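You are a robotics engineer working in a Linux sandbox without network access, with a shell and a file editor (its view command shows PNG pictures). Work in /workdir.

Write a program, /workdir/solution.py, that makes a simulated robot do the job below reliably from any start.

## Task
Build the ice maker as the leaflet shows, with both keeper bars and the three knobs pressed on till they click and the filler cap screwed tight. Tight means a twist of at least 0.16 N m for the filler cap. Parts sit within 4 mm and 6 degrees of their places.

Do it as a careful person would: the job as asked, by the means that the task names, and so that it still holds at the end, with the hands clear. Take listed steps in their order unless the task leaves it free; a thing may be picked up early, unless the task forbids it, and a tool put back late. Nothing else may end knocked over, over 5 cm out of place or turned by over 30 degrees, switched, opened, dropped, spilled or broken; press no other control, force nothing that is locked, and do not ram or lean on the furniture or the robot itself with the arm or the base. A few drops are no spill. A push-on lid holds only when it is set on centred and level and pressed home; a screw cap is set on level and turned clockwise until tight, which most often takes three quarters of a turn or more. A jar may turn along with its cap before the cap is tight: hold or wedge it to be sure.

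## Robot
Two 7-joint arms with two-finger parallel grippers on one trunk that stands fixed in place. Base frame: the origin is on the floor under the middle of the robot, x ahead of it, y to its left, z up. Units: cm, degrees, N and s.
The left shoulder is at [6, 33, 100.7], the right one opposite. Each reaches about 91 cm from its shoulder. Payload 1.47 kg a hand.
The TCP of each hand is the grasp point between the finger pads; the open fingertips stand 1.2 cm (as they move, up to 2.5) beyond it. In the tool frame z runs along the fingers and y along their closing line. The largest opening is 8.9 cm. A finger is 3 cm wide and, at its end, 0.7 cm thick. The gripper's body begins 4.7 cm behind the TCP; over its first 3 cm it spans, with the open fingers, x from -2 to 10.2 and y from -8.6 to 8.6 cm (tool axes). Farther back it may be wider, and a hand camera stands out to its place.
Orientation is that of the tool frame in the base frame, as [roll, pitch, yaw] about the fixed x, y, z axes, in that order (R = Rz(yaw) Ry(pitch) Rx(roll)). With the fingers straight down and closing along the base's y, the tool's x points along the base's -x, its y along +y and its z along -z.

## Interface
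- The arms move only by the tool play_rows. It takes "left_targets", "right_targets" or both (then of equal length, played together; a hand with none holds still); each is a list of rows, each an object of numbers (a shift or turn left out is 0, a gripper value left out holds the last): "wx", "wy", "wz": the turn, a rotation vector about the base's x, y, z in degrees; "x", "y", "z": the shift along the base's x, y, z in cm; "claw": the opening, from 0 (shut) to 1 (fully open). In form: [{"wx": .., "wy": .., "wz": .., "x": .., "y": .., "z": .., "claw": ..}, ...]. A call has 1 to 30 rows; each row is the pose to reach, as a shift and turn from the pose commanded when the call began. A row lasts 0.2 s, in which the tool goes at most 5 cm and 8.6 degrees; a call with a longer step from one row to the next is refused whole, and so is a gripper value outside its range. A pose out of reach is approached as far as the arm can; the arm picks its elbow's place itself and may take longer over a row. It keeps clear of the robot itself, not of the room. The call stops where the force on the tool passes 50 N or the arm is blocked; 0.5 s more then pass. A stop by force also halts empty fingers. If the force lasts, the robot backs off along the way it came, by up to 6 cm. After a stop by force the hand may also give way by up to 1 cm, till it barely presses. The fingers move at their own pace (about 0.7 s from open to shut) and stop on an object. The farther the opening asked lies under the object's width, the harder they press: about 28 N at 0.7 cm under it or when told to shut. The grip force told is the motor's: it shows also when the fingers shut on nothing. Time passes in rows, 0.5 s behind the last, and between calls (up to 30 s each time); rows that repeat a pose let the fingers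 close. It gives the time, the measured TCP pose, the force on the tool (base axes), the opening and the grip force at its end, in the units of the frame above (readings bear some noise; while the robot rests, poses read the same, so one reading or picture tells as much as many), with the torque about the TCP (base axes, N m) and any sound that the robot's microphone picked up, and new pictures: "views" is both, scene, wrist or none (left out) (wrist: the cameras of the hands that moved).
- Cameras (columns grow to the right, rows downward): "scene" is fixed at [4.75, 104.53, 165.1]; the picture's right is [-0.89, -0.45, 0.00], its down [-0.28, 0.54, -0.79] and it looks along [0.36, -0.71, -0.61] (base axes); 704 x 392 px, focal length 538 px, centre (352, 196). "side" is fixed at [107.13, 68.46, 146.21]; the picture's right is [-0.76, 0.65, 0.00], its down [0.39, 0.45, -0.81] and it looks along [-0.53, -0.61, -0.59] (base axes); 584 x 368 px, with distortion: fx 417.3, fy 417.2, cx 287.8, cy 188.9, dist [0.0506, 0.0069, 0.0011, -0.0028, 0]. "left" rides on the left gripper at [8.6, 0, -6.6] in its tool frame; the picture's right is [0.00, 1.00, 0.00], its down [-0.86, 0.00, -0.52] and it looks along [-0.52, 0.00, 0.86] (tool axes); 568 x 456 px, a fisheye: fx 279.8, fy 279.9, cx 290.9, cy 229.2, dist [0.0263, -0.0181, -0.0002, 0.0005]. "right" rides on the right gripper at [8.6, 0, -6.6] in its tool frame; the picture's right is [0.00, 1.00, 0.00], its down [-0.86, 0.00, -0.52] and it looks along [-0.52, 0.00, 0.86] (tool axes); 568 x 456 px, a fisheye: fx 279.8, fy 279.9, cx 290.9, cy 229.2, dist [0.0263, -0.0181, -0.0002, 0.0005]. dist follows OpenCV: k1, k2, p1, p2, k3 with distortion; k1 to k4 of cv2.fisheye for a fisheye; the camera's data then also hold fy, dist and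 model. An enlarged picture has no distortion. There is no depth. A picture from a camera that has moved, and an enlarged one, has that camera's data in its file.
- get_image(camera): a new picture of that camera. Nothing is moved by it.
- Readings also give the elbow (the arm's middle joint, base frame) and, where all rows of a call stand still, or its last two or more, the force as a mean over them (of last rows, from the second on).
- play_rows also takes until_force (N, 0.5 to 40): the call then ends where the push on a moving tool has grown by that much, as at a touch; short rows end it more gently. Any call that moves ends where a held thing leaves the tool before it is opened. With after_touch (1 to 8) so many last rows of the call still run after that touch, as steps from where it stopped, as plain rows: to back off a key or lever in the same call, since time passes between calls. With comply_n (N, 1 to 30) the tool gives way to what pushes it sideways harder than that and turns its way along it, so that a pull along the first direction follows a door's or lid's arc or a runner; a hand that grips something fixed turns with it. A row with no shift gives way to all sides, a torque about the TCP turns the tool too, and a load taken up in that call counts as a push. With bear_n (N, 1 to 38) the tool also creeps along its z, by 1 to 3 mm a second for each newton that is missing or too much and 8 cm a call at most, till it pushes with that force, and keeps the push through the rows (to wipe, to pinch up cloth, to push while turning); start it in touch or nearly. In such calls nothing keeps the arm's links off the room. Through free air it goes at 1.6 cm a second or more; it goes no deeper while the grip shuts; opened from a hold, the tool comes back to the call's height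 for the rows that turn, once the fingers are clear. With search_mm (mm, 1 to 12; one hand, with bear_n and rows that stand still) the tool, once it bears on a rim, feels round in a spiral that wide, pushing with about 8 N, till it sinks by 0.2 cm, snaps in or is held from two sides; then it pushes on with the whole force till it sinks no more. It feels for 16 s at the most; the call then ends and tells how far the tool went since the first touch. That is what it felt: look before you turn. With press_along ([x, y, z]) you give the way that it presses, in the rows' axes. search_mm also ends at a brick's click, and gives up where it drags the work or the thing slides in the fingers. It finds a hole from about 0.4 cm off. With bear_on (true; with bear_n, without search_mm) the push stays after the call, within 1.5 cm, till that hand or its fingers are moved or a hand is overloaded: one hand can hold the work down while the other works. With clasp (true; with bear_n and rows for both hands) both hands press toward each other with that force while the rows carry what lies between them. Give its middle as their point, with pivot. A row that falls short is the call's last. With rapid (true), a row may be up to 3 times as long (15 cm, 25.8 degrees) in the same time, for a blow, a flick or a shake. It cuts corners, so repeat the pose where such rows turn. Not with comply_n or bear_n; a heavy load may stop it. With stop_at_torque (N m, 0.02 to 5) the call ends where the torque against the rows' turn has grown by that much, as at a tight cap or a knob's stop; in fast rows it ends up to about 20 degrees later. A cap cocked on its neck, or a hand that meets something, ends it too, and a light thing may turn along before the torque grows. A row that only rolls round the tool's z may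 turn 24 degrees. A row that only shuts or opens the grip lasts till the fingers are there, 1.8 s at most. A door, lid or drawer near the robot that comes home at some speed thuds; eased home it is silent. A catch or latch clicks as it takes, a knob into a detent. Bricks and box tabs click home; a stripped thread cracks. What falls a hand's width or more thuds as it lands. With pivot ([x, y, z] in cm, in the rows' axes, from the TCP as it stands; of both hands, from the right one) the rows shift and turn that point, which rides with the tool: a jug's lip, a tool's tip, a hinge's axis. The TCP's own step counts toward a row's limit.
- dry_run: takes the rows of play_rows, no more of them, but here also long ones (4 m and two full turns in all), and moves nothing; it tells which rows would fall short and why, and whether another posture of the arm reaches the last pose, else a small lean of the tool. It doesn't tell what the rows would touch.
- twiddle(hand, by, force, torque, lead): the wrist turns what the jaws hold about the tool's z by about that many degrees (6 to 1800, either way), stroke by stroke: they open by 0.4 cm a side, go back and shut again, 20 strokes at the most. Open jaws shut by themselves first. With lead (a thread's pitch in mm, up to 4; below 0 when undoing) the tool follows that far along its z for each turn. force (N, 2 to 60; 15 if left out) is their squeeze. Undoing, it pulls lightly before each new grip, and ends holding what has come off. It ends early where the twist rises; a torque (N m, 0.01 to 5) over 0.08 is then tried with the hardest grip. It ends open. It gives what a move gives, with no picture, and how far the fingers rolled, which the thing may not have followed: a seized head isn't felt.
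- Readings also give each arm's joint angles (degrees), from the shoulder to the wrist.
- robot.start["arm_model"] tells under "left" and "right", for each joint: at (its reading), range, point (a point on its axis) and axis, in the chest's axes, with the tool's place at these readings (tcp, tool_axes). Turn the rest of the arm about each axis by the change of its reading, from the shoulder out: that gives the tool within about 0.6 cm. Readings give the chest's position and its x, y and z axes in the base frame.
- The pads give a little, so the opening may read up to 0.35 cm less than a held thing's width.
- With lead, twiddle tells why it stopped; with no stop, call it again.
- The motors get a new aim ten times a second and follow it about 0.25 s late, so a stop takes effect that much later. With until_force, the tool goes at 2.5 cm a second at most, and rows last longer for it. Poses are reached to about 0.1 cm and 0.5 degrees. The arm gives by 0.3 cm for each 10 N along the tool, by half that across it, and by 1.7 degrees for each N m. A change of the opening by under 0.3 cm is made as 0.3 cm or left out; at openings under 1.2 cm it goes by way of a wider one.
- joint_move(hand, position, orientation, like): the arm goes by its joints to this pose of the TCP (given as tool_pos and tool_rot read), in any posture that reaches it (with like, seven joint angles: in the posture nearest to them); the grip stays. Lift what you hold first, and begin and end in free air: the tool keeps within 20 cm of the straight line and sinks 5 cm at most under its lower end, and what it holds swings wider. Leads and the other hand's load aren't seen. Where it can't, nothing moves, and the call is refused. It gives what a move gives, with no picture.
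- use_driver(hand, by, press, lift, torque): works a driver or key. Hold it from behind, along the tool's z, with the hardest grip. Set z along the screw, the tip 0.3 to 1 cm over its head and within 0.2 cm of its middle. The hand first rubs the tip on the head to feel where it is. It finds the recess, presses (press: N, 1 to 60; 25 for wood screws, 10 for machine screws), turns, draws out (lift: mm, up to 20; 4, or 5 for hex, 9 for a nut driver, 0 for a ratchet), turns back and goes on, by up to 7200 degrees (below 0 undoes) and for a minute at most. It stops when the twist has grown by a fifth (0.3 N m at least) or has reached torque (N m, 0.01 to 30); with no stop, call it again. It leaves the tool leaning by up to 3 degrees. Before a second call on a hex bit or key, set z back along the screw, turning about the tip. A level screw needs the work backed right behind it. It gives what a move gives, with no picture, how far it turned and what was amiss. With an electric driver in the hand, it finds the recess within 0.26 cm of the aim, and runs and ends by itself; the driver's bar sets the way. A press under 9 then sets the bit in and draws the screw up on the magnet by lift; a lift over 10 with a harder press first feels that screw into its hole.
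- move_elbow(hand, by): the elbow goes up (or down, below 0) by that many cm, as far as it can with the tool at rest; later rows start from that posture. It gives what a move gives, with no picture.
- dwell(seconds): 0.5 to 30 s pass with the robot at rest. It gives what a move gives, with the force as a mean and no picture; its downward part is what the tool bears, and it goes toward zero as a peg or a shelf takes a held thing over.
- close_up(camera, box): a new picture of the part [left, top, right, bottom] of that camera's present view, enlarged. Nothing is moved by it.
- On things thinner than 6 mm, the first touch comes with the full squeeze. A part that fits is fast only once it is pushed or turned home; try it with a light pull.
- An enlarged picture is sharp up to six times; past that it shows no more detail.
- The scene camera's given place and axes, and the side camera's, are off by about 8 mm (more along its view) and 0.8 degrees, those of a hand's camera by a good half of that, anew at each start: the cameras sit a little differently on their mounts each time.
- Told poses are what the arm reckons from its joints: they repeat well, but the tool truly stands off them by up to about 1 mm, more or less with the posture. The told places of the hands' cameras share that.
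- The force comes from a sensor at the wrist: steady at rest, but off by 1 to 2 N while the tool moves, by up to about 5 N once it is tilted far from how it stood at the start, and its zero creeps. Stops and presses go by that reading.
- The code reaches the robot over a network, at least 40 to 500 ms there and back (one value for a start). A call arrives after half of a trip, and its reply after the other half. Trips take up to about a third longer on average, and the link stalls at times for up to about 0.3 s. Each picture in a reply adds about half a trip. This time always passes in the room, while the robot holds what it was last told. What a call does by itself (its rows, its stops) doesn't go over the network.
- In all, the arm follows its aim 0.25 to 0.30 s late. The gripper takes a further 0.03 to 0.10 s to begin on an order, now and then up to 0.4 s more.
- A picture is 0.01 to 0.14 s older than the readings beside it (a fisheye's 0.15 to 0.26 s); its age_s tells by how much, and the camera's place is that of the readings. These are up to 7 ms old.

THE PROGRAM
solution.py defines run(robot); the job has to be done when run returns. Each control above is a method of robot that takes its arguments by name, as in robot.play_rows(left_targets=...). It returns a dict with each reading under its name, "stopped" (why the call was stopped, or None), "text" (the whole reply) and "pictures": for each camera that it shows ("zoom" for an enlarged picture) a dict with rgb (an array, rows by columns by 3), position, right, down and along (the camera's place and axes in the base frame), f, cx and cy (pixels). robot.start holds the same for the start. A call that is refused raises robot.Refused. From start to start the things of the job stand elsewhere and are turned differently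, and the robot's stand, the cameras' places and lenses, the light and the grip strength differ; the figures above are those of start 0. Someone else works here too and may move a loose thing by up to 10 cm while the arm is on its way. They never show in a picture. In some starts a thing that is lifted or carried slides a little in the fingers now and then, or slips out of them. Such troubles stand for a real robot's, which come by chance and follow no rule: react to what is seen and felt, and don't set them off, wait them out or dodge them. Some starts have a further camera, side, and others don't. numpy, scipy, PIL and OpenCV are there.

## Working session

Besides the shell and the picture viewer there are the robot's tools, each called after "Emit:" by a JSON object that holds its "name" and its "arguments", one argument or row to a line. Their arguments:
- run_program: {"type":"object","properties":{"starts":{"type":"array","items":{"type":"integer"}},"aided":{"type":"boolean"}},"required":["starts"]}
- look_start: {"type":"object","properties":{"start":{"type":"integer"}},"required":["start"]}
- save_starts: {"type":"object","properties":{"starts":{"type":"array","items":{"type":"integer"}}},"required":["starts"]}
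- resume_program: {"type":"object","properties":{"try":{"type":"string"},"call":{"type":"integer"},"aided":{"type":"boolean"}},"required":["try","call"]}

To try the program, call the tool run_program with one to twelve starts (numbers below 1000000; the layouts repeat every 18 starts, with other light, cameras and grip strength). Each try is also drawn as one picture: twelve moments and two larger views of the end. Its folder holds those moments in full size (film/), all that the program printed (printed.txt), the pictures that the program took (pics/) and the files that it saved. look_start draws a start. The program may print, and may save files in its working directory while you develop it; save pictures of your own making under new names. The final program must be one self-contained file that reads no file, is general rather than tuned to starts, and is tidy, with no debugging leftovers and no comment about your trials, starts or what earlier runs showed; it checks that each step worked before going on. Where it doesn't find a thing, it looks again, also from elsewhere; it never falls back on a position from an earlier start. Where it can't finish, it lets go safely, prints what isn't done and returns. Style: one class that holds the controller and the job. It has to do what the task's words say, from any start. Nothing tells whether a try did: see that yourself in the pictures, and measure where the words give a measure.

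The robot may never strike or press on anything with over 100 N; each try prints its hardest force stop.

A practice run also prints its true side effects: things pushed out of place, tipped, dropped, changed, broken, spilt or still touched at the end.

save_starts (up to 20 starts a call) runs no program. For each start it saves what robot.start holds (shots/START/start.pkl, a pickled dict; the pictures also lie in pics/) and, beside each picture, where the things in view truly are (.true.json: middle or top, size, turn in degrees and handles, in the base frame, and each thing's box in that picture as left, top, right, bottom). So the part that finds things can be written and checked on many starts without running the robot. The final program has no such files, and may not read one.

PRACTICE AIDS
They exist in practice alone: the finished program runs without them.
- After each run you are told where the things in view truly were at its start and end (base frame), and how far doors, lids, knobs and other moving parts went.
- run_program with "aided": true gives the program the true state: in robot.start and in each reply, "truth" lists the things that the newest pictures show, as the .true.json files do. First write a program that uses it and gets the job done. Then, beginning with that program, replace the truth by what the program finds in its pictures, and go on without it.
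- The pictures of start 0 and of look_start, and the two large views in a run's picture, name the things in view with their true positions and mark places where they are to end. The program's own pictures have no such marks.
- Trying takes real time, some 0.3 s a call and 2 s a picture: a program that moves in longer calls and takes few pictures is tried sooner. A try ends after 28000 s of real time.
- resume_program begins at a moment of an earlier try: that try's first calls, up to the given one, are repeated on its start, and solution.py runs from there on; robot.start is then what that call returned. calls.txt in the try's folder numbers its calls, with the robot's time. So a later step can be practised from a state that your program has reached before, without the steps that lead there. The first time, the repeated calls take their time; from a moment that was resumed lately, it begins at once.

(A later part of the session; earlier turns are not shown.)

```bash
cd /workdir && wc -l p1_geometry.py p2_vision.py p3_job.py dbg.py && cat p1_geometry.py
```

```text
  311 p1_geometry.py
  323 p2_vision.py
  901 p3_job.py
   97 dbg.py
 1632 total
"""Builds the ice maker: drawer, trays, keeper bars, knobs, cover, strainer and filler cap.

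Every part has an edge model, which is searched for and fitted in the pictures of the hand
cameras. Poses are 4x4 matrices; units are cm, degrees and N.
"""
from types import SimpleNamespace as Record

import cv2
import numpy as np
from scipy.optimize import least_squares
from scipy.spatial.transform import Rotation

# ---------------------------------------------------------------------------- geometry

X, Y, Z = np.eye(3)
inv = np.linalg.inv
norm = np.linalg.norm


def vec(*values):
    return np.array(values, float)


def unit(v):
    return v / np.maximum(norm(v, axis=-1, keepdims=True), 1e-9)


def pose(place=(0, 0, 0), turn=(0, 0, 0)):
    """The pose (or stack of poses) with this place and rotation vector."""
    place, turn = np.broadcast_arrays(np.array(place, float), np.array(turn, float))
    m = np.zeros(place.shape[:-1] + (4, 4))
    m[..., :3, :3] = Rotation.from_rotvec(turn.copy(), degrees=True).as_matrix()
    m[..., :3, 3] = place
    m[..., 3, 3] = 1
    return m


def turn_of(m):
    return Rotation.from_matrix(m[:3, :3]).as_rotvec(degrees=True)


def yaw_of(m):
    return np.degrees(np.arctan2(m[1, 0], m[0, 0]))


def angle_between(u, v):
    return np.degrees(np.arccos(np.clip(unit(u) @ unit(v), -1, 1)))


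def carried(m, points):
    return np.asarray(points, float) @ m[:3, :3].T + m[:3, 3]


def shifted(m, shift):
    return pose(shift) @ m


def raised_to(m, height):
    return shifted(m, Z * max(0, height - m[2, 3]))


def levelled(m, height=None):
    return pose((*m[:2, 3], m[2, 3] if height is None else height), Z * yaw_of(m))


def spun(m, yaw):
    """The pose turned about the upright through its own place."""
    return pose(m[:3, 3], Z * yaw) @ shifted(m, -m[:3, 3])


def gap(a, b):
    """Distance and angle between two poses."""
    return norm(a[:3, 3] - b[:3, 3]), norm(turn_of(b @ inv(a)))


def is_near(a, b, distance, angle):
    return all(np.less(gap(a, b), (distance, angle)))


def between(a, b, share):
    m = pose(turn=turn_of(b @ inv(a)) * share) @ a
    m[:3, 3] = a[:3, 3] + (b[:3, 3] - a[:3, 3]) * share
    return m


def downward(place, heading, lean=0):
    """A tool pose, fingers down, with the camera looking toward `heading`.

    A positive lean tips the fingers toward the side that the camera rides on.
    """
    return pose(place, Z * heading) @ pose(turn=Y * (180 + lean))


def swivel(joints):
    """How far (radians) the elbow is swung from upright round the line from shoulder to wrist."""
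    along = unit(joints[4] - joints[0])
    up, elbow = unit(Z - along * along[2]), joints[3] - joints[0]
    return np.arctan2(elbow @ np.cross(up, along), elbow @ up)


# ---------------------------------------------------------------------------- part models
# An edge point is a row (place, tangent, bulge). With a bulge it stands for the outline of a
# rod of that radius round the place. A solid is a convex set of rows (normal, offset).

def line(a, b, bulge=0.0, pitch=0.25):
    a, b = vec(*a), vec(*b)
    n = max(1, int(norm(b - a) / pitch + 0.4))
    places = a + (b - a) * ((np.arange(n) + 0.5) / n)[:, None]
    return np.c_[places, np.tile(unit(b - a), (n, 1)), np.full(n, bulge)]


def rod(a, b, radius, pitch=0.25):
    return np.r_[line(a, b, radius, pitch), line(a, b, -radius, pitch)]


def ring(centre, radius, axis=Z, n=32):
    u = unit(np.cross(axis, X if abs(axis[0]) < 0.5 else Y))
    v = np.cross(axis, u)
    a = (np.arange(n)[:, None] + 0.5) * 2 * np.pi / n
    return np.c_[vec(*centre) + radius * (np.cos(a) * u + np.sin(a) * v),
                 np.cos(a) * v - np.sin(a) * u, np.zeros(n)]


def rim(hx, hy, z, corner, bulges=(0,)):
    """The four sides of a level rectangle, short of its corners. A bulge above 0 is outward."""
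    sides = [((s * hx, s * (corner - hy), z), (s * hx, s * (hy - corner), z)) for s in (-1, 1)]
    sides += [((s * (hx - corner), s * hy, z), (s * (corner - hx), s * hy, z)) for s in (-1, 1)]
    return np.concatenate([line(a, b, bulge) for a, b in sides for bulge in bulges])


def box(x0, x1, y0, y1, z0, z1):
    corners = vec((x0, y0, z0), (x1, y1, z1))
    return np.c_[np.r_[np.eye(3), -np.eye(3)], np.r_[corners.max(0), -corners.min(0)]]


def drum(a, b, radius):
    a, b = vec(*a), vec(*b)
    axis = unit(b - a)
    normals = ring((0, 0, 0), 1, axis, 16)[:, :3]
    return np.r_[np.c_[normals, normals @ a + 0.98 * radius],
                 [np.r_[axis, axis @ b], np.r_[-axis, -axis @ a]]]


def model(edges, solids, colour, marks, key=(), halo=0.0):
    """`marks` are points that show the colour, and `halo` is a distance from the middle at which
    it does not show. `key` edges tell which way round a part lies."""
    rows = np.concatenate([*edges, *key])
    is_key = np.arange(len(rows)) >= sum(len(e) for e in edges)
    return Record(edges=rows, key=is_key, solids=solids, colour=colour, halo=halo,
                  marks=np.concatenate(marks)[:, :3])


def frame_model():
    """Origin under the middle; the drawer opening faces -y."""
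    edges, marks = [], []
    solids = [box(-10.6, 10.6, -6.2, 7, 0, 0.5), box(-10.6, 10.6, 6.6, 7, 0, 7.9)]
    for s in (-1, 1):
        solids += [box(s * 10.2, s * 10.6, -7, 7, 0, 12),
                   box(-10.6, 10.6, s * 5.6, s * 7, 5.4, 7.9)]
        edges += [line((s * x, -6.8, z), (s * x, 6.8, z))
                  for x, z in ((10.6, 12), (10.2, 12), (10.6, 0))]
        edges += [line((-10.2, s * 5.6, 5.4), (10.2, s * 5.6, 5.4)),
                  line((-10.6, s * 7, 0), (10.6, s * 7, 0))]
        marks += [line((-9, s * 6.3, 7), (9, s * 6.3, 7), pitch=2)]
        for t in (-1, 1):
            edges += [line((s * 10.6, t * 7, 0.2), (s * 10.6, t * 7, 11.7)),
                      line((s * 10.2, t * 7, 9.5), (s * 10.2, t * 7, 11.7)),
                      rod((t * 3.3, s * 6.3, 9.3), (t * 3.3, s * 6.3, 9.85), 0.3, 0.15)]
            for a, b in ((0.68, 5.92), (7.28, 10.2)):
                solids.append(box(t * a, t * b, s * 5.6, s * 7, 7.9, 9.2))
                edges += [line((t * (a + 0.1), s * y, 9.2), (t * (b - 0.1), s * y, 9.2))
                          for y in (5.6, 7)]
            for x in (-6.6, 0, 6.6):
                edges.append(line((x + t * 0.68, s * 5.7, 9.2), (x + t * 0.68, s * 6.9, 9.2)))
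                edges += [line((x + t * 0.43, s * y, 8.1), (x + t * 0.43, s * y, 8.9))
                          for y in (5.6, 7)]
    edges.append(line((-10.2, -7, 5.4), (10.2, -7, 5.4)))
    return model(edges, solids, "plain", marks)


def drawer_model():
    """Origin under the middle of the bin; the handle is at -y."""
    handle = [rod((s * 2.39, -7.89, 1.6), (s * 2.39, -7.89, 2.7), 0.1) for s in (-1, 1)]
    for z in (1.4, 2.95):
        handle.append(rod((-2.1, -7.89, z), (2.1, -7.89, z), 0.1))
        handle += [rod((s * 2.39, -7.6, z), (s * 2.39, -6.75, z), 0.1) for s in (-1, 1)]
    solids = [box(-2.49, 2.49, -7.89, -6.6, 1.4, 2.95), box(-2.39, 2.39, -7.99, -6.6, 1.4, 2.95),
              box(-2.39, 2.39, -7.89, -6.6, 1.3, 3.05)]
    edges = [rim(9.98, 6.59, 4.35, 0.8), rim(9.7, 6.31, 4.3, 0.5), rim(9.72, 6.37, 0.23, 0.8)]
    return model(edges, solids, "blue", [line((-2, -7.4, 2.6), (2, -7.4, 2.6), pitch=0.5)], handle)


def tray_model():
    """Origin under the middle of the cups; the long shaft points to -y."""
    lip = rim(2.715, 5.22, 2.12, 0.7, (0.095, -0.095))
    edges = [lip[abs(lip[:, 0]) > 0.8], rim(2.35, 4.8, 0.05, 0.6, (0.1,)),
             rod((0, -7, 1.77), (0, -5.75, 1.77), 0.4), rod((0, 5.75, 1.77), (0, 6.8, 1.77), 0.4),
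             ring((0, 6.92, 1.77), 0.37, Y, 10), rod((0, -2.2, 3.32), (0, 2.2, 3.32), 0.21)]
    for s in (-1, 1):
        edges += [rod((0, s * 2.3, 2.35), (0, s * 2.3, 3.15), 0.21),
                  rod((0, s * 2.8, 1.98), (0, s * 4.8, 1.98), 0.21),
                  ring((0, s * 5.42, 1.77), 0.68, Y, 12)]
        edges += [rod((s * 0.45, y, 1.95), (s * 2.2, y, 1.95), 0.13) for y in (-2.6, 0, 2.6)]
    key = [rod((0, -9, 1.77), (0, -7.3, 1.77), 0.4), ring((0, -9.18, 1.77), 0.37, Y, 10)]
    solids = [box(-2.5, 2.5, -4.9, 4.9, 0.1, 1), box(-2.63, 2.63, -5.13, 5.13, 1, 1.76),
              box(-0.17, 0.17, -2.4, 2.4, 0, 3.36), box(-0.17, 0.17, -5.3, 5.3, 0, 2),
              drum((0, -9.18, 1.77), (0, -5.3, 1.77), 0.4),
              drum((0, 5.3, 1.77), (0, 6.92, 1.77), 0.4)]
    marks = [line((x, -4, 1.5), (x, 4, 1.5), pitch=2) for x in (-1.5, 1.5)]
    marks.append(line((0, -9, 1.77), (0, -7.2, 1.77), pitch=0.4))
    return model(edges, solids, "blue", marks, key)


def bar_model():
    """Origin under the middle; the bar runs along x and its holes along z."""
    edges = [rim(10.02, 0.72, z, 0.15) for z in (0.05, 1.18)]
    edges += [line((x, y, 0.1), (x, y, 1.1)) for x in (-10.02, 10.02) for y in (-0.72, 0.72)]
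    return model(edges, [box(-10.02, 10.02, -0.72, 0.72, 0.05, 1.18)], "plain",
                 [line((-9.6, 0, 0.8), (9.6, 0, 0.8), pitch=2.2)],
                 [ring((x, 0, 1.18), 0.32, Z, 12) for x in (-3.3, 3.3)])


def knob_model():
    """Origin in the middle; the bore opens toward +y."""
    edges = [rod((0, -0.6, 0), (0, 0.9, 0), 1.38, 0.12), ring((0, -0.9, 0), 1.38, Y),
             ring((0, -1.1, 0), 1.18, Y), ring((0, 1.11, 0), 1.37, Y)]
    solids = [drum((0, -0.9, 0), (0, 1.11, 0), 1.38), drum((0, -1.1, 0), (0, 1.1, 0), 1.17)]
    return model(edges, solids, "blue", [ring((0, y, 0), 0.7, Y, 4) for y in (-0.5, 0.5)],
                 [ring((0, 1.11, 0), 0.61, Y, 16)], halo=2.2)


def cover_model():
    """Origin in the middle of the skirt's lower edge."""
    edges = [rim(10.73, 7.13, 1.8, 0.6, (0.285,)), rim(11, 7.4, 0, 0.7),
             rod((0, 0, 2.3), (0, 0, 3.7), 2.1), ring((0, 0, 4), 2.09)]
    solids = [box(-11, 11, -7.4, 7.4, 0, 1.8), box(-10.73, 10.73, -7.13, 7.13, 0, 2.08),
              drum((0, 0, 2), (0, 0, 4), 2.09)]
    return model(edges, solids, "plain", [ring((0, 0, 2), 5.5, Z, 10)], [ring((0, 0, 4), 1.64)])


def strainer_model():
    """Origin under the basket; the stem points up."""
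    edges = [ring((0, 0, 1.73), 1.97), ring((0, 0, 1.73), 1.34), ring((0, 0, 0), 1.35),
             rod((0, 0, 0.2), (0, 0, 1.4), 1.38, 0.2)]
    key = [rod((0, 0, 1.8), (0, 0, 2.8), 0.51, 0.15), ring((0, 0, 3), 0.43, Z, 14)]
    solids = [drum((0, 0, 1.5), (0, 0, 1.73), 1.97), drum((0, 0, 0), (0, 0, 1.73), 1.36),
              drum((0, 0, 1.73), (0, 0, 3), 0.48)]
    return model(edges, solids, "green", [ring((0, 0, 1.7), 1.65, Z, 10)], key)


def cap_model():
    """Origin in the middle of the open end."""
    edges = [rod((0, 0, 0.3), (0, 0, 2.6), 2.5, 0.15), ring((0, 0, 0), 2.5, Z, 48),
             ring((0, 0, 2.86), 2.5, Z, 48), ring((0, 0, 3.08), 2.31, Z, 48)]
    solids = [drum((0, 0, 0), (0, 0, 2.86), 2.5), drum((0, 0, 0), (0, 0, 3.08), 2.31)]
    return model(edges, solids, "blue", [ring((0, 0, 2.5), 1.8, Z, 10)], halo=3.6)


def joined(members, fillers=()):
    """One model from (model, pose) pairs; the first gives the colour, and fillers only hide."""
    edges = [np.c_[carried(m, member.edges[:, :3]), member.edges[:, 3:6] @ m[:3, :3].T,
                   member.edges[:, 6]] for member, m in members]
    solids = []
    for member, m in [*members, *fillers]:
        for solid in member.solids:
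            normals = solid[:, :3] @ m[:3, :3].T
            solids.append(np.c_[normals, solid[:, 3] + normals @ m[:3, 3]])
    first, m = members[0]
    return model(edges, solids, first.colour, [carried(m, first.marks)])


# ---------------------------------------------------------------------------- the hand

FULL_OPENING = 8.9
CAMERA_MOUNT = pose((8.6, 0, -6.6), Y * -31.1) @ pose(turn=Z * 90)


def fingertip(opening):
    """How far the fingertips stand beyond the TCP."""
    return 2.5 - 1.3 * (opening / FULL_OPENING) ** 2.5


def hand_solids(opening):
    """What hides things from the hand's own camera, in tool axes."""
    half, tip = opening / 2, fingertip(opening)
    solids = [box(-2, 2.6, -4.5, 4.5, -9, -4.7)]
    for s in (-1, 1):
        solids += [box(-1.5, 1.5, s * half, s * (half + 1.2), -3, tip),
                   box(-1.8, 1.8, s * half, s * (half + 2.8), -5, tip - 2.8)]
    return solids


def hand_outline(opening, closed):
    """Points round the hand, in tool axes, that have to stay clear while it grips."""
    tip = fingertip(closed)
    return vec(*[(x, s * y, z) for s in (-1, 1)
                 for y, z, xs in ((opening / 2, tip, (-1.5, 0, 1.5)),
                                  (opening / 2 + 0.8, tip, (-1.5, 0, 1.5)),
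                                  (opening / 2 + 1.3, tip - 2, (-1.5, 1.5)),
                                  (opening / 2 + 2.6, -2, (-1.8, 1.8)),
                                  (6.6 + opening / 4.5, -4.7, (-2, 0, 2)),
                                  (4.5, -4.7, (-2, 2, 5)), (2.5, -4.7, (6, 8, 10.2)),
                                  (2.5, -7, (11.5,)))
                 for x in xs])


def clearance(points, solids):
    return min((points @ s[:, :3].T - s[:, 3]).max(1).min() for s in solids)
```

```bash
cd /workdir && cat p2_vision.py
```

```text
# ---------------------------------------------------------------------------- vision

BINS = 8  # edge directions told apart; one more map holds a colour


def make_view(picture, tool, mount, opening):
    image = cv2.GaussianBlur(picture["rgb"].astype(np.float32), (0, 0), 0.7)
    grain = np.median(contrast(image[:, 1:] - image[:, :-1], image[:, 1:]))
    return Record(image=image, f=picture["f"], centre=vec(picture["cx"], picture["cy"]),
                  tool=tool, camera=tool @ mount, opening=opening,
                  faint=max(0.006, 1.2 * grain))


def project(view, points):
    local = (points - view.camera[:3, 3]) @ view.camera[:3, :3]
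    return view.centre + view.f * local[..., :2] / np.maximum(local[..., 2:], 1e-3)


def sample(image, pixels):
    pixels = pixels.astype(np.float32)
    return cv2.remap(image, pixels[..., 0], pixels[..., 1], cv2.INTER_LINEAR,
                     borderMode=cv2.BORDER_REPLICATE)


def contrast(change, colour):
    return norm(change, axis=-1) / (norm(colour, axis=-1) + 60)


def blueness(image):
    return (image[..., 2] - image[..., 0]) / (image[..., 2] + image[..., 0] + 10)


def has_colour(image, colour):
    """How well each pixel shows the colour, from 0 to 1."""
    red, green, blue = np.moveaxis(image, -1, 0)
    if colour == "blue":
        level = (blueness(image) - 0.1) / 0.1
    elif colour == "green":
        level = ((green - np.maximum(red, blue)) / (green + 10) - 0.08) / 0.1
    else:
        level = (0.24 - abs(blueness(image))) / 0.08
    return np.clip(level, 0, 1)


def feature_maps(image, colour):
    """Edge strength by direction of the edge's normal, and the colour, each from 0 to 1."""
    gx, gy = cv2.Sobel(image, -1, 1, 0) / 8, cv2.Sobel(image, -1, 0, 1) / 8
    u = cv2.GaussianBlur((gx * gx - gy * gy).sum(2), (0, 0), 0.7)
    v = cv2.GaussianBlur((2 * gx * gy).sum(2), (0, 0), 0.7)
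    size = np.hypot(u, v) + 1e-6
    strength = size / (norm(image, axis=2) + 60) ** 2
    strength = strength / (strength + 0.02 ** 2)
    maps = [strength * np.clip((u * np.cos(a) + v * np.sin(a)) / size, 0, 1) ** 2
            for a in np.arange(BINS) * 2 * np.pi / BINS]
    return np.array(maps + [has_colour(image, colour)], np.float32)


def direction_bin(tangent):
    normal = np.arctan2(tangent[..., 0], -tangent[..., 1])
    return np.round(normal * BINS / np.pi).astype(int) % BINS


def widened(maps, radius):
    """The maps made tolerant of a shift by this many pixels."""
    radius = max(1, round(radius))
    disc = cv2.getStructuringElement(cv2.MORPH_ELLIPSE, (2 * radius + 1,) * 2)
    edges = [cv2.GaussianBlur(cv2.dilate(m, disc), (0, 0), 0.7 * radius) for m in maps[:BINS]]
    return np.array(edges + [cv2.GaussianBlur(maps[BINS], (0, 0), 0.7 * radius)])


def hidden(points, eye, solids, grow):
    """Which points have one of the solids, grown by that much, between them and the eye."""
    out = np.zeros(len(points), bool)
    for solid in solids:
        room = solid[:, 3] + grow - points @ solid[:, :3].T
        rate = (eye - points) @ solid[:, :3].T
        t = room / np.where(abs(rate) < 1e-9, 1e-9, rate)
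        enter = np.where(rate < 0, t, 0).max(1)
        out |= enter < np.where(rate >= 0, t, 1).min(1).clip(None, 1)
    return out


def in_sight(view, points, blockers):
    """Which points are in the picture and not behind the hand or a (solids, pose, grow)."""
    eye = view.camera[:3, 3]
    pixels = project(view, points)
    seen = ((pixels > 4) & (pixels < vec(*view.image.shape[1::-1]) - 5)).all(1)
    for solids, m, grow in [(hand_solids(view.opening), view.tool, 0.25), *blockers]:
        back = inv(m)
        seen[seen] = ~hidden(carried(back, points[seen]), carried(back, eye), solids, grow)
    return seen


def outline(edges, m, eye):
    """Places and tangents of a model's edge points as they show from the eye."""
    places, tangents, bulge = carried(m, edges[:, :3]), edges[:, 3:6] @ m[:3, :3].T, edges[:, 6:]
    toward = eye - places
    toward -= tangents * (toward * tangents).sum(1, keepdims=True)
    distance = norm(toward, axis=1, keepdims=True) + 1e-9
    toward /= distance
    sine = np.clip(bulge / distance, -0.9, 0.9)
    offset = np.cross(tangents, toward) * np.sqrt(1 - sine ** 2) + toward * sine
    return places + bulge * offset, tangents


def visible_edges(view, shape, m, others):
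    eye = view.camera[:3, 3]
    places, tangents = outline(shape.edges, m, eye)
    blockers = [(shape.solids, m, -0.04)] + [(o.solids, at, 0.05) for o, at in others]
    across = abs((unit(places - eye) * tangents).sum(1)) < 0.93
    return np.flatnonzero(across & in_sight(view, places, blockers))


def visible_marks(view, shape, m, others):
    marks = carried(m, shape.marks)
    return marks[in_sight(view, marks, [(o.solids, at, 0.05) for o, at in others])]


def nearest_edges(view, places, tangents, reach):
    """For each model point its normal in the picture, the offset of the edge along that normal
    (pixels, within reach) and that edge's strength."""
    pixels = project(view, places)
    along = unit(project(view, places + 0.01 * tangents) - pixels)
    normals = along[:, ::-1] * (-1, 1)
    offsets = np.arange(-reach - 1, reach + 1.01, 0.5)
    rays = pixels[:, None] + offsets[None, :, None] * normals[:, None]
    profile = sum(sample(view.image, rays + k * along[:, None]) for k in (-1.5, 0, 1.5)) / 3
    slope = contrast(profile[:, 2:] - profile[:, :-2], profile[:, 1:-1])
    before, here, after = slope[:, :-2], slope[:, 1:-1], slope[:, 2:]
    strength = np.clip(here / view.faint - 1, 0, None)
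    strength = strength / (strength + 4) * ((here > before) & (here >= after))
    offsets = offsets[2:-2]
    best = np.arange(len(places)), (strength * np.exp(-1.4 * (offsets / reach) ** 2)).argmax(1)
    a, b, c = before[best], here[best], after[best]
    fine = 0.25 * np.clip((a - c) / np.minimum(a - 2 * b + c, -1e-9), -1, 1)
    return normals, offsets[best[1]] + fine, strength[best]


def pixel_size(view, m):
    """Centimetres to a pixel at a pose's place."""
    return max(6, (m[:3, 3] - view.camera[:3, 3]) @ view.camera[:3, 2]) / view.f


def displaced(guess, axes, offset):
    """The guess (or a stack) shifted along and turned about these axes by six numbers."""
    return axes @ pose(offset[..., :3], offset[..., 3:]) @ inv(axes) @ guess


def rough_offsets(view, shape, guess, spread, axes, others):
    """A few likely offsets from the guess, by a random search that narrows in rounds."""
    index = visible_edges(view, shape, guess, others)
    if len(index) < 12:
        return []
    random = np.random.default_rng(0)
    places, tangents = outline(shape.edges[random.permutation(index)[:140]], guess,
                               view.camera[:3, 3])
    layer = direction_bin(project(view, places + 0.01 * tangents) - project(view, places))
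    marks = visible_marks(view, shape, guess, others)
    weights = np.r_[np.full(len(places), 1 / len(places)),
                    np.full(len(marks), 0.3 / max(1, len(marks)))]
    layer = np.r_[layer, np.full(len(marks), BINS)]
    points = carried(inv(guess), np.r_[places, marks])
    half = cv2.resize(view.image, None, fx=0.5, fy=0.5, interpolation=cv2.INTER_AREA)
    maps = feature_maps(half, shape.colour)
    lever = np.sqrt((norm(places - axes[:3, 3], axis=1) ** 2).mean())
    per_cm = np.repeat([1, np.degrees(1 / lever)], 3)

    def scores(offsets, tolerant):
        poses = displaced(guess, axes, offsets)
        moved = points @ poses[:, :3, :3].transpose(0, 2, 1) + poses[:, None, :3, 3]
        pixels = np.clip(project(view, moved) / 2 + 0.25, 0, vec(*half.shape[1::-1]) - 1)
        columns, rows = np.moveaxis(pixels.astype(int), -1, 0)
        prior = 0.01 * ((offsets / spread) ** 2).sum(1)
        return tolerant[layer, rows, columns] @ weights - prior

    offsets = random.normal(size=(3000, 6)) * spread
    offsets[0] = 0
    for tolerance in (0.2, 0.12, 0.06):
        tolerant = widened(maps, tolerance / pixel_size(view, guess) / 2)
        for _ in range(2):
            best = offsets[np.argsort(-scores(offsets, tolerant))[:40]]
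            step = np.minimum(0.5 * spread, tolerance * per_cm)
            children = np.repeat(best, 20, axis=0) + random.normal(size=(800, 6)) * step
            offsets = np.r_[best, children]
    kept = []
    for offset in best:
        if all(norm((offset - other) / per_cm) > 0.25 for other in kept):
            kept.append(offset)
    return kept[:3]


def polish(view, shape, guess, spread, axes, others, offset):
    """Least-squares fit of the model's edges to the picture's, and how well they then agree."""
    eye = view.camera[:3, 3]
    size = pixel_size(view, guess)
    slack = max(1.1, 0.04 / size)
    for step, reach in enumerate(np.array([5, 4, 3, 2.5, 2, 2, 2]) * slack):
        m = displaced(guess, axes, offset)
        if step % 3 == 0:
            index = visible_edges(view, shape, m, others)
            if len(index) < 12:
                return None
        places, tangents = outline(shape.edges[index], m, eye)
        normals, miss, strength = nearest_edges(view, places, tangents, round(reach))
        pixels = project(view, places)
        pull = np.stack([((project(view, places + 1e-4 * e) - pixels) * normals).sum(1) / 1e-4
                         for e in np.eye(3)], 1)
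        twist = np.radians(np.cross(places - carried(axes, offset[:3]), pull))
        jacobian = np.c_[pull @ axes[:3, :3], twist @ axes[:3, :3]]
        weight = strength / (1 + (miss / (0.3 * reach)) ** 2)
        weight *= min(1, 40 / (weight.sum() + 1e-9)) / (0.5 * slack) ** 2
        certainty = jacobian.T @ (jacobian * weight[:, None])
        offset = offset + np.linalg.solve(certainty + np.diag(spread ** -2),
                                          jacobian.T @ (weight * miss) - offset / spread ** 2)
    m = displaced(guess, axes, offset)
    agrees = (abs(miss) < slack) & (strength > 0.08)
    key = agrees[shape.key[index]].mean() if shape.key[index].sum() > 5 else None
    marks = visible_marks(view, shape, m, others)
    tint = has_colour(sample(view.image, project(view, marks)[None]), shape.colour).mean() \
        if len(marks) else 1.0
    if shape.halo:
        middle = carried(m, shape.marks.mean(0))
        halo = project(view, ring(middle, shape.halo, unit(eye - middle), 12)[:, :3])
        tint -= has_colour(sample(view.image, halo[None]), shape.colour).mean()
    return Record(pose=m, offset=offset, agreement=agrees.mean(), count=len(index), tint=tint,
                  key=key, certainty=certainty,
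                  score=agrees.sum() / (len(index) + 10) + 0.3 * tint + 0.1 * (key or 0)
                  - 0.005 * ((offset / spread) ** 2).sum())


def best_of(fits):
    return max(filter(None, fits), key=lambda found: found.score, default=None)


def favoured(*fits):
    """The first of the fits, unless a later one is clearly better."""
    best = None
    for found in filter(None, fits):
        if best is None or found.score > best.score + 0.05:
            best = found
    return best


def fit(view, shape, guess, spread, others=(), axes=None):
    """The best fit of a model near a guess, or None if too little of it is in sight.

    `spread` tells how far off the guess may be: three shifts along and three turns about `axes`
    (the base's axes at the guess's place unless given). `others` are (model, pose) in the way.
    """
    axes = pose(guess[:3, 3]) if axes is None else axes
    spread = vec(*spread)

    def best_from(offsets):
        return best_of(polish(view, shape, guess, spread, axes, others, o) for o in offsets)

    best = best_from(rough_offsets(view, shape, guess, spread, axes, others))
    if best is None or not 0.4 < best.agreement < 0.9:
        return best
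    nudges = np.diag(np.minimum(spread, 0.12))[np.argsort(-spread[:3], kind="stable")[:2]]
    return best_of([best, best_from(best.offset + np.r_[nudges, -nudges])])


def table_grid(centre, radius, height, cell):
    """Points of a level square grid: rows run along y and columns along x."""
    steps = np.arange(-radius, radius, cell)
    x, y = np.meshgrid(centre[0] + steps, centre[1] + steps)
    return np.dstack([x, y, np.full_like(x, height)])


def scan(view, shape, rest, centre, radius, yaws, count):
    """The likeliest poses of a part that lies as `rest` does, at any place and of these yaws.

    The picture is laid out flat at each height at which the model has level edges, and the
    model's points are summed there for all places at once.
    """
    cell, margin = 0.25, 56
    places, tangents = outline(shape.edges, rest, rest[:3, 3] + Z * 60)
    back = inv(rest)
    usable = ~hidden(carried(back, places), carried(back, rest[:3, 3] + Z * 60), shape.solids,
                     -0.04) & (abs(tangents[:, 2]) < 0.7)
    index = np.random.default_rng(0).permutation(np.flatnonzero(usable))[:110]
    marks = carried(rest, shape.marks)
    points = np.r_[places[index], marks] - rest[:3, 3] * (1, 1, 0)
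    weights = np.r_[np.full(len(index), 1 / len(index)), np.full(len(marks), 0.4 / len(marks))]
    if shape.halo:
        points = np.r_[points, ring(points[len(index):].mean(0), shape.halo, Z, 12)[:, :3]]
        weights = np.r_[weights, np.full(12, -0.05)]
    heights = np.round(points[:, 2])
    maps = {}
    for height in np.unique(heights):
        grid = table_grid(centre, radius, points[heights == height, 2].mean(), cell / 2)
        pixels = project(view, grid)
        inside = ((pixels > 0) & (pixels < view.image.shape[1::-1])).all(2)
        layers = widened(feature_maps(sample(view.image, pixels), shape.colour), 1) * inside
        maps[height] = np.pad(layers[:, ::2, ::2], ((0, 0), (margin,) * 2, (margin,) * 2))
    grid = grid[::2, ::2]
    n = len(grid)
    best, best_yaw = np.zeros((n, n), np.float32), np.zeros((n, n))
    for yaw in yaws:
        spin = pose(turn=Z * yaw)
        cells = np.round(carried(spin, points)[:, :2] / cell).astype(int) + margin
        layers = np.r_[direction_bin(carried(spin, tangents[index])),
                       np.full(len(points) - len(index), BINS)]
        total = np.zeros((n, n), np.float32)
        for (column, row), height, layer, weight in zip(cells, heights, layers, weights):
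            cv2.scaleAdd(maps[height][layer, row:row + n, column:column + n], weight, total, total)
        best_yaw[total > best] = yaw
        best = np.maximum(best, total)
    peaks = np.argwhere((best == cv2.dilate(best, np.ones((13, 13)))) & (best > 0.5))
    peaks = sorted(map(tuple, peaks), key=lambda peak: -best[peak])[:count]
    level = shifted(rest, rest[:3, 3] * (-1, -1, 0))
    return [pose(grid[peak] * (1, 1, 0), Z * best_yaw[peak]) @ level for peak in peaks]


def distinct(things, apart):
    """The records by falling score, without those that lie this near to a better one."""
    kept = []
    for thing in sorted(things, key=lambda t: -t.score):
        if all(norm((thing.pose - other.pose)[:2, 3]) > apart for other in kept):
            kept.append(thing)
    return kept
```

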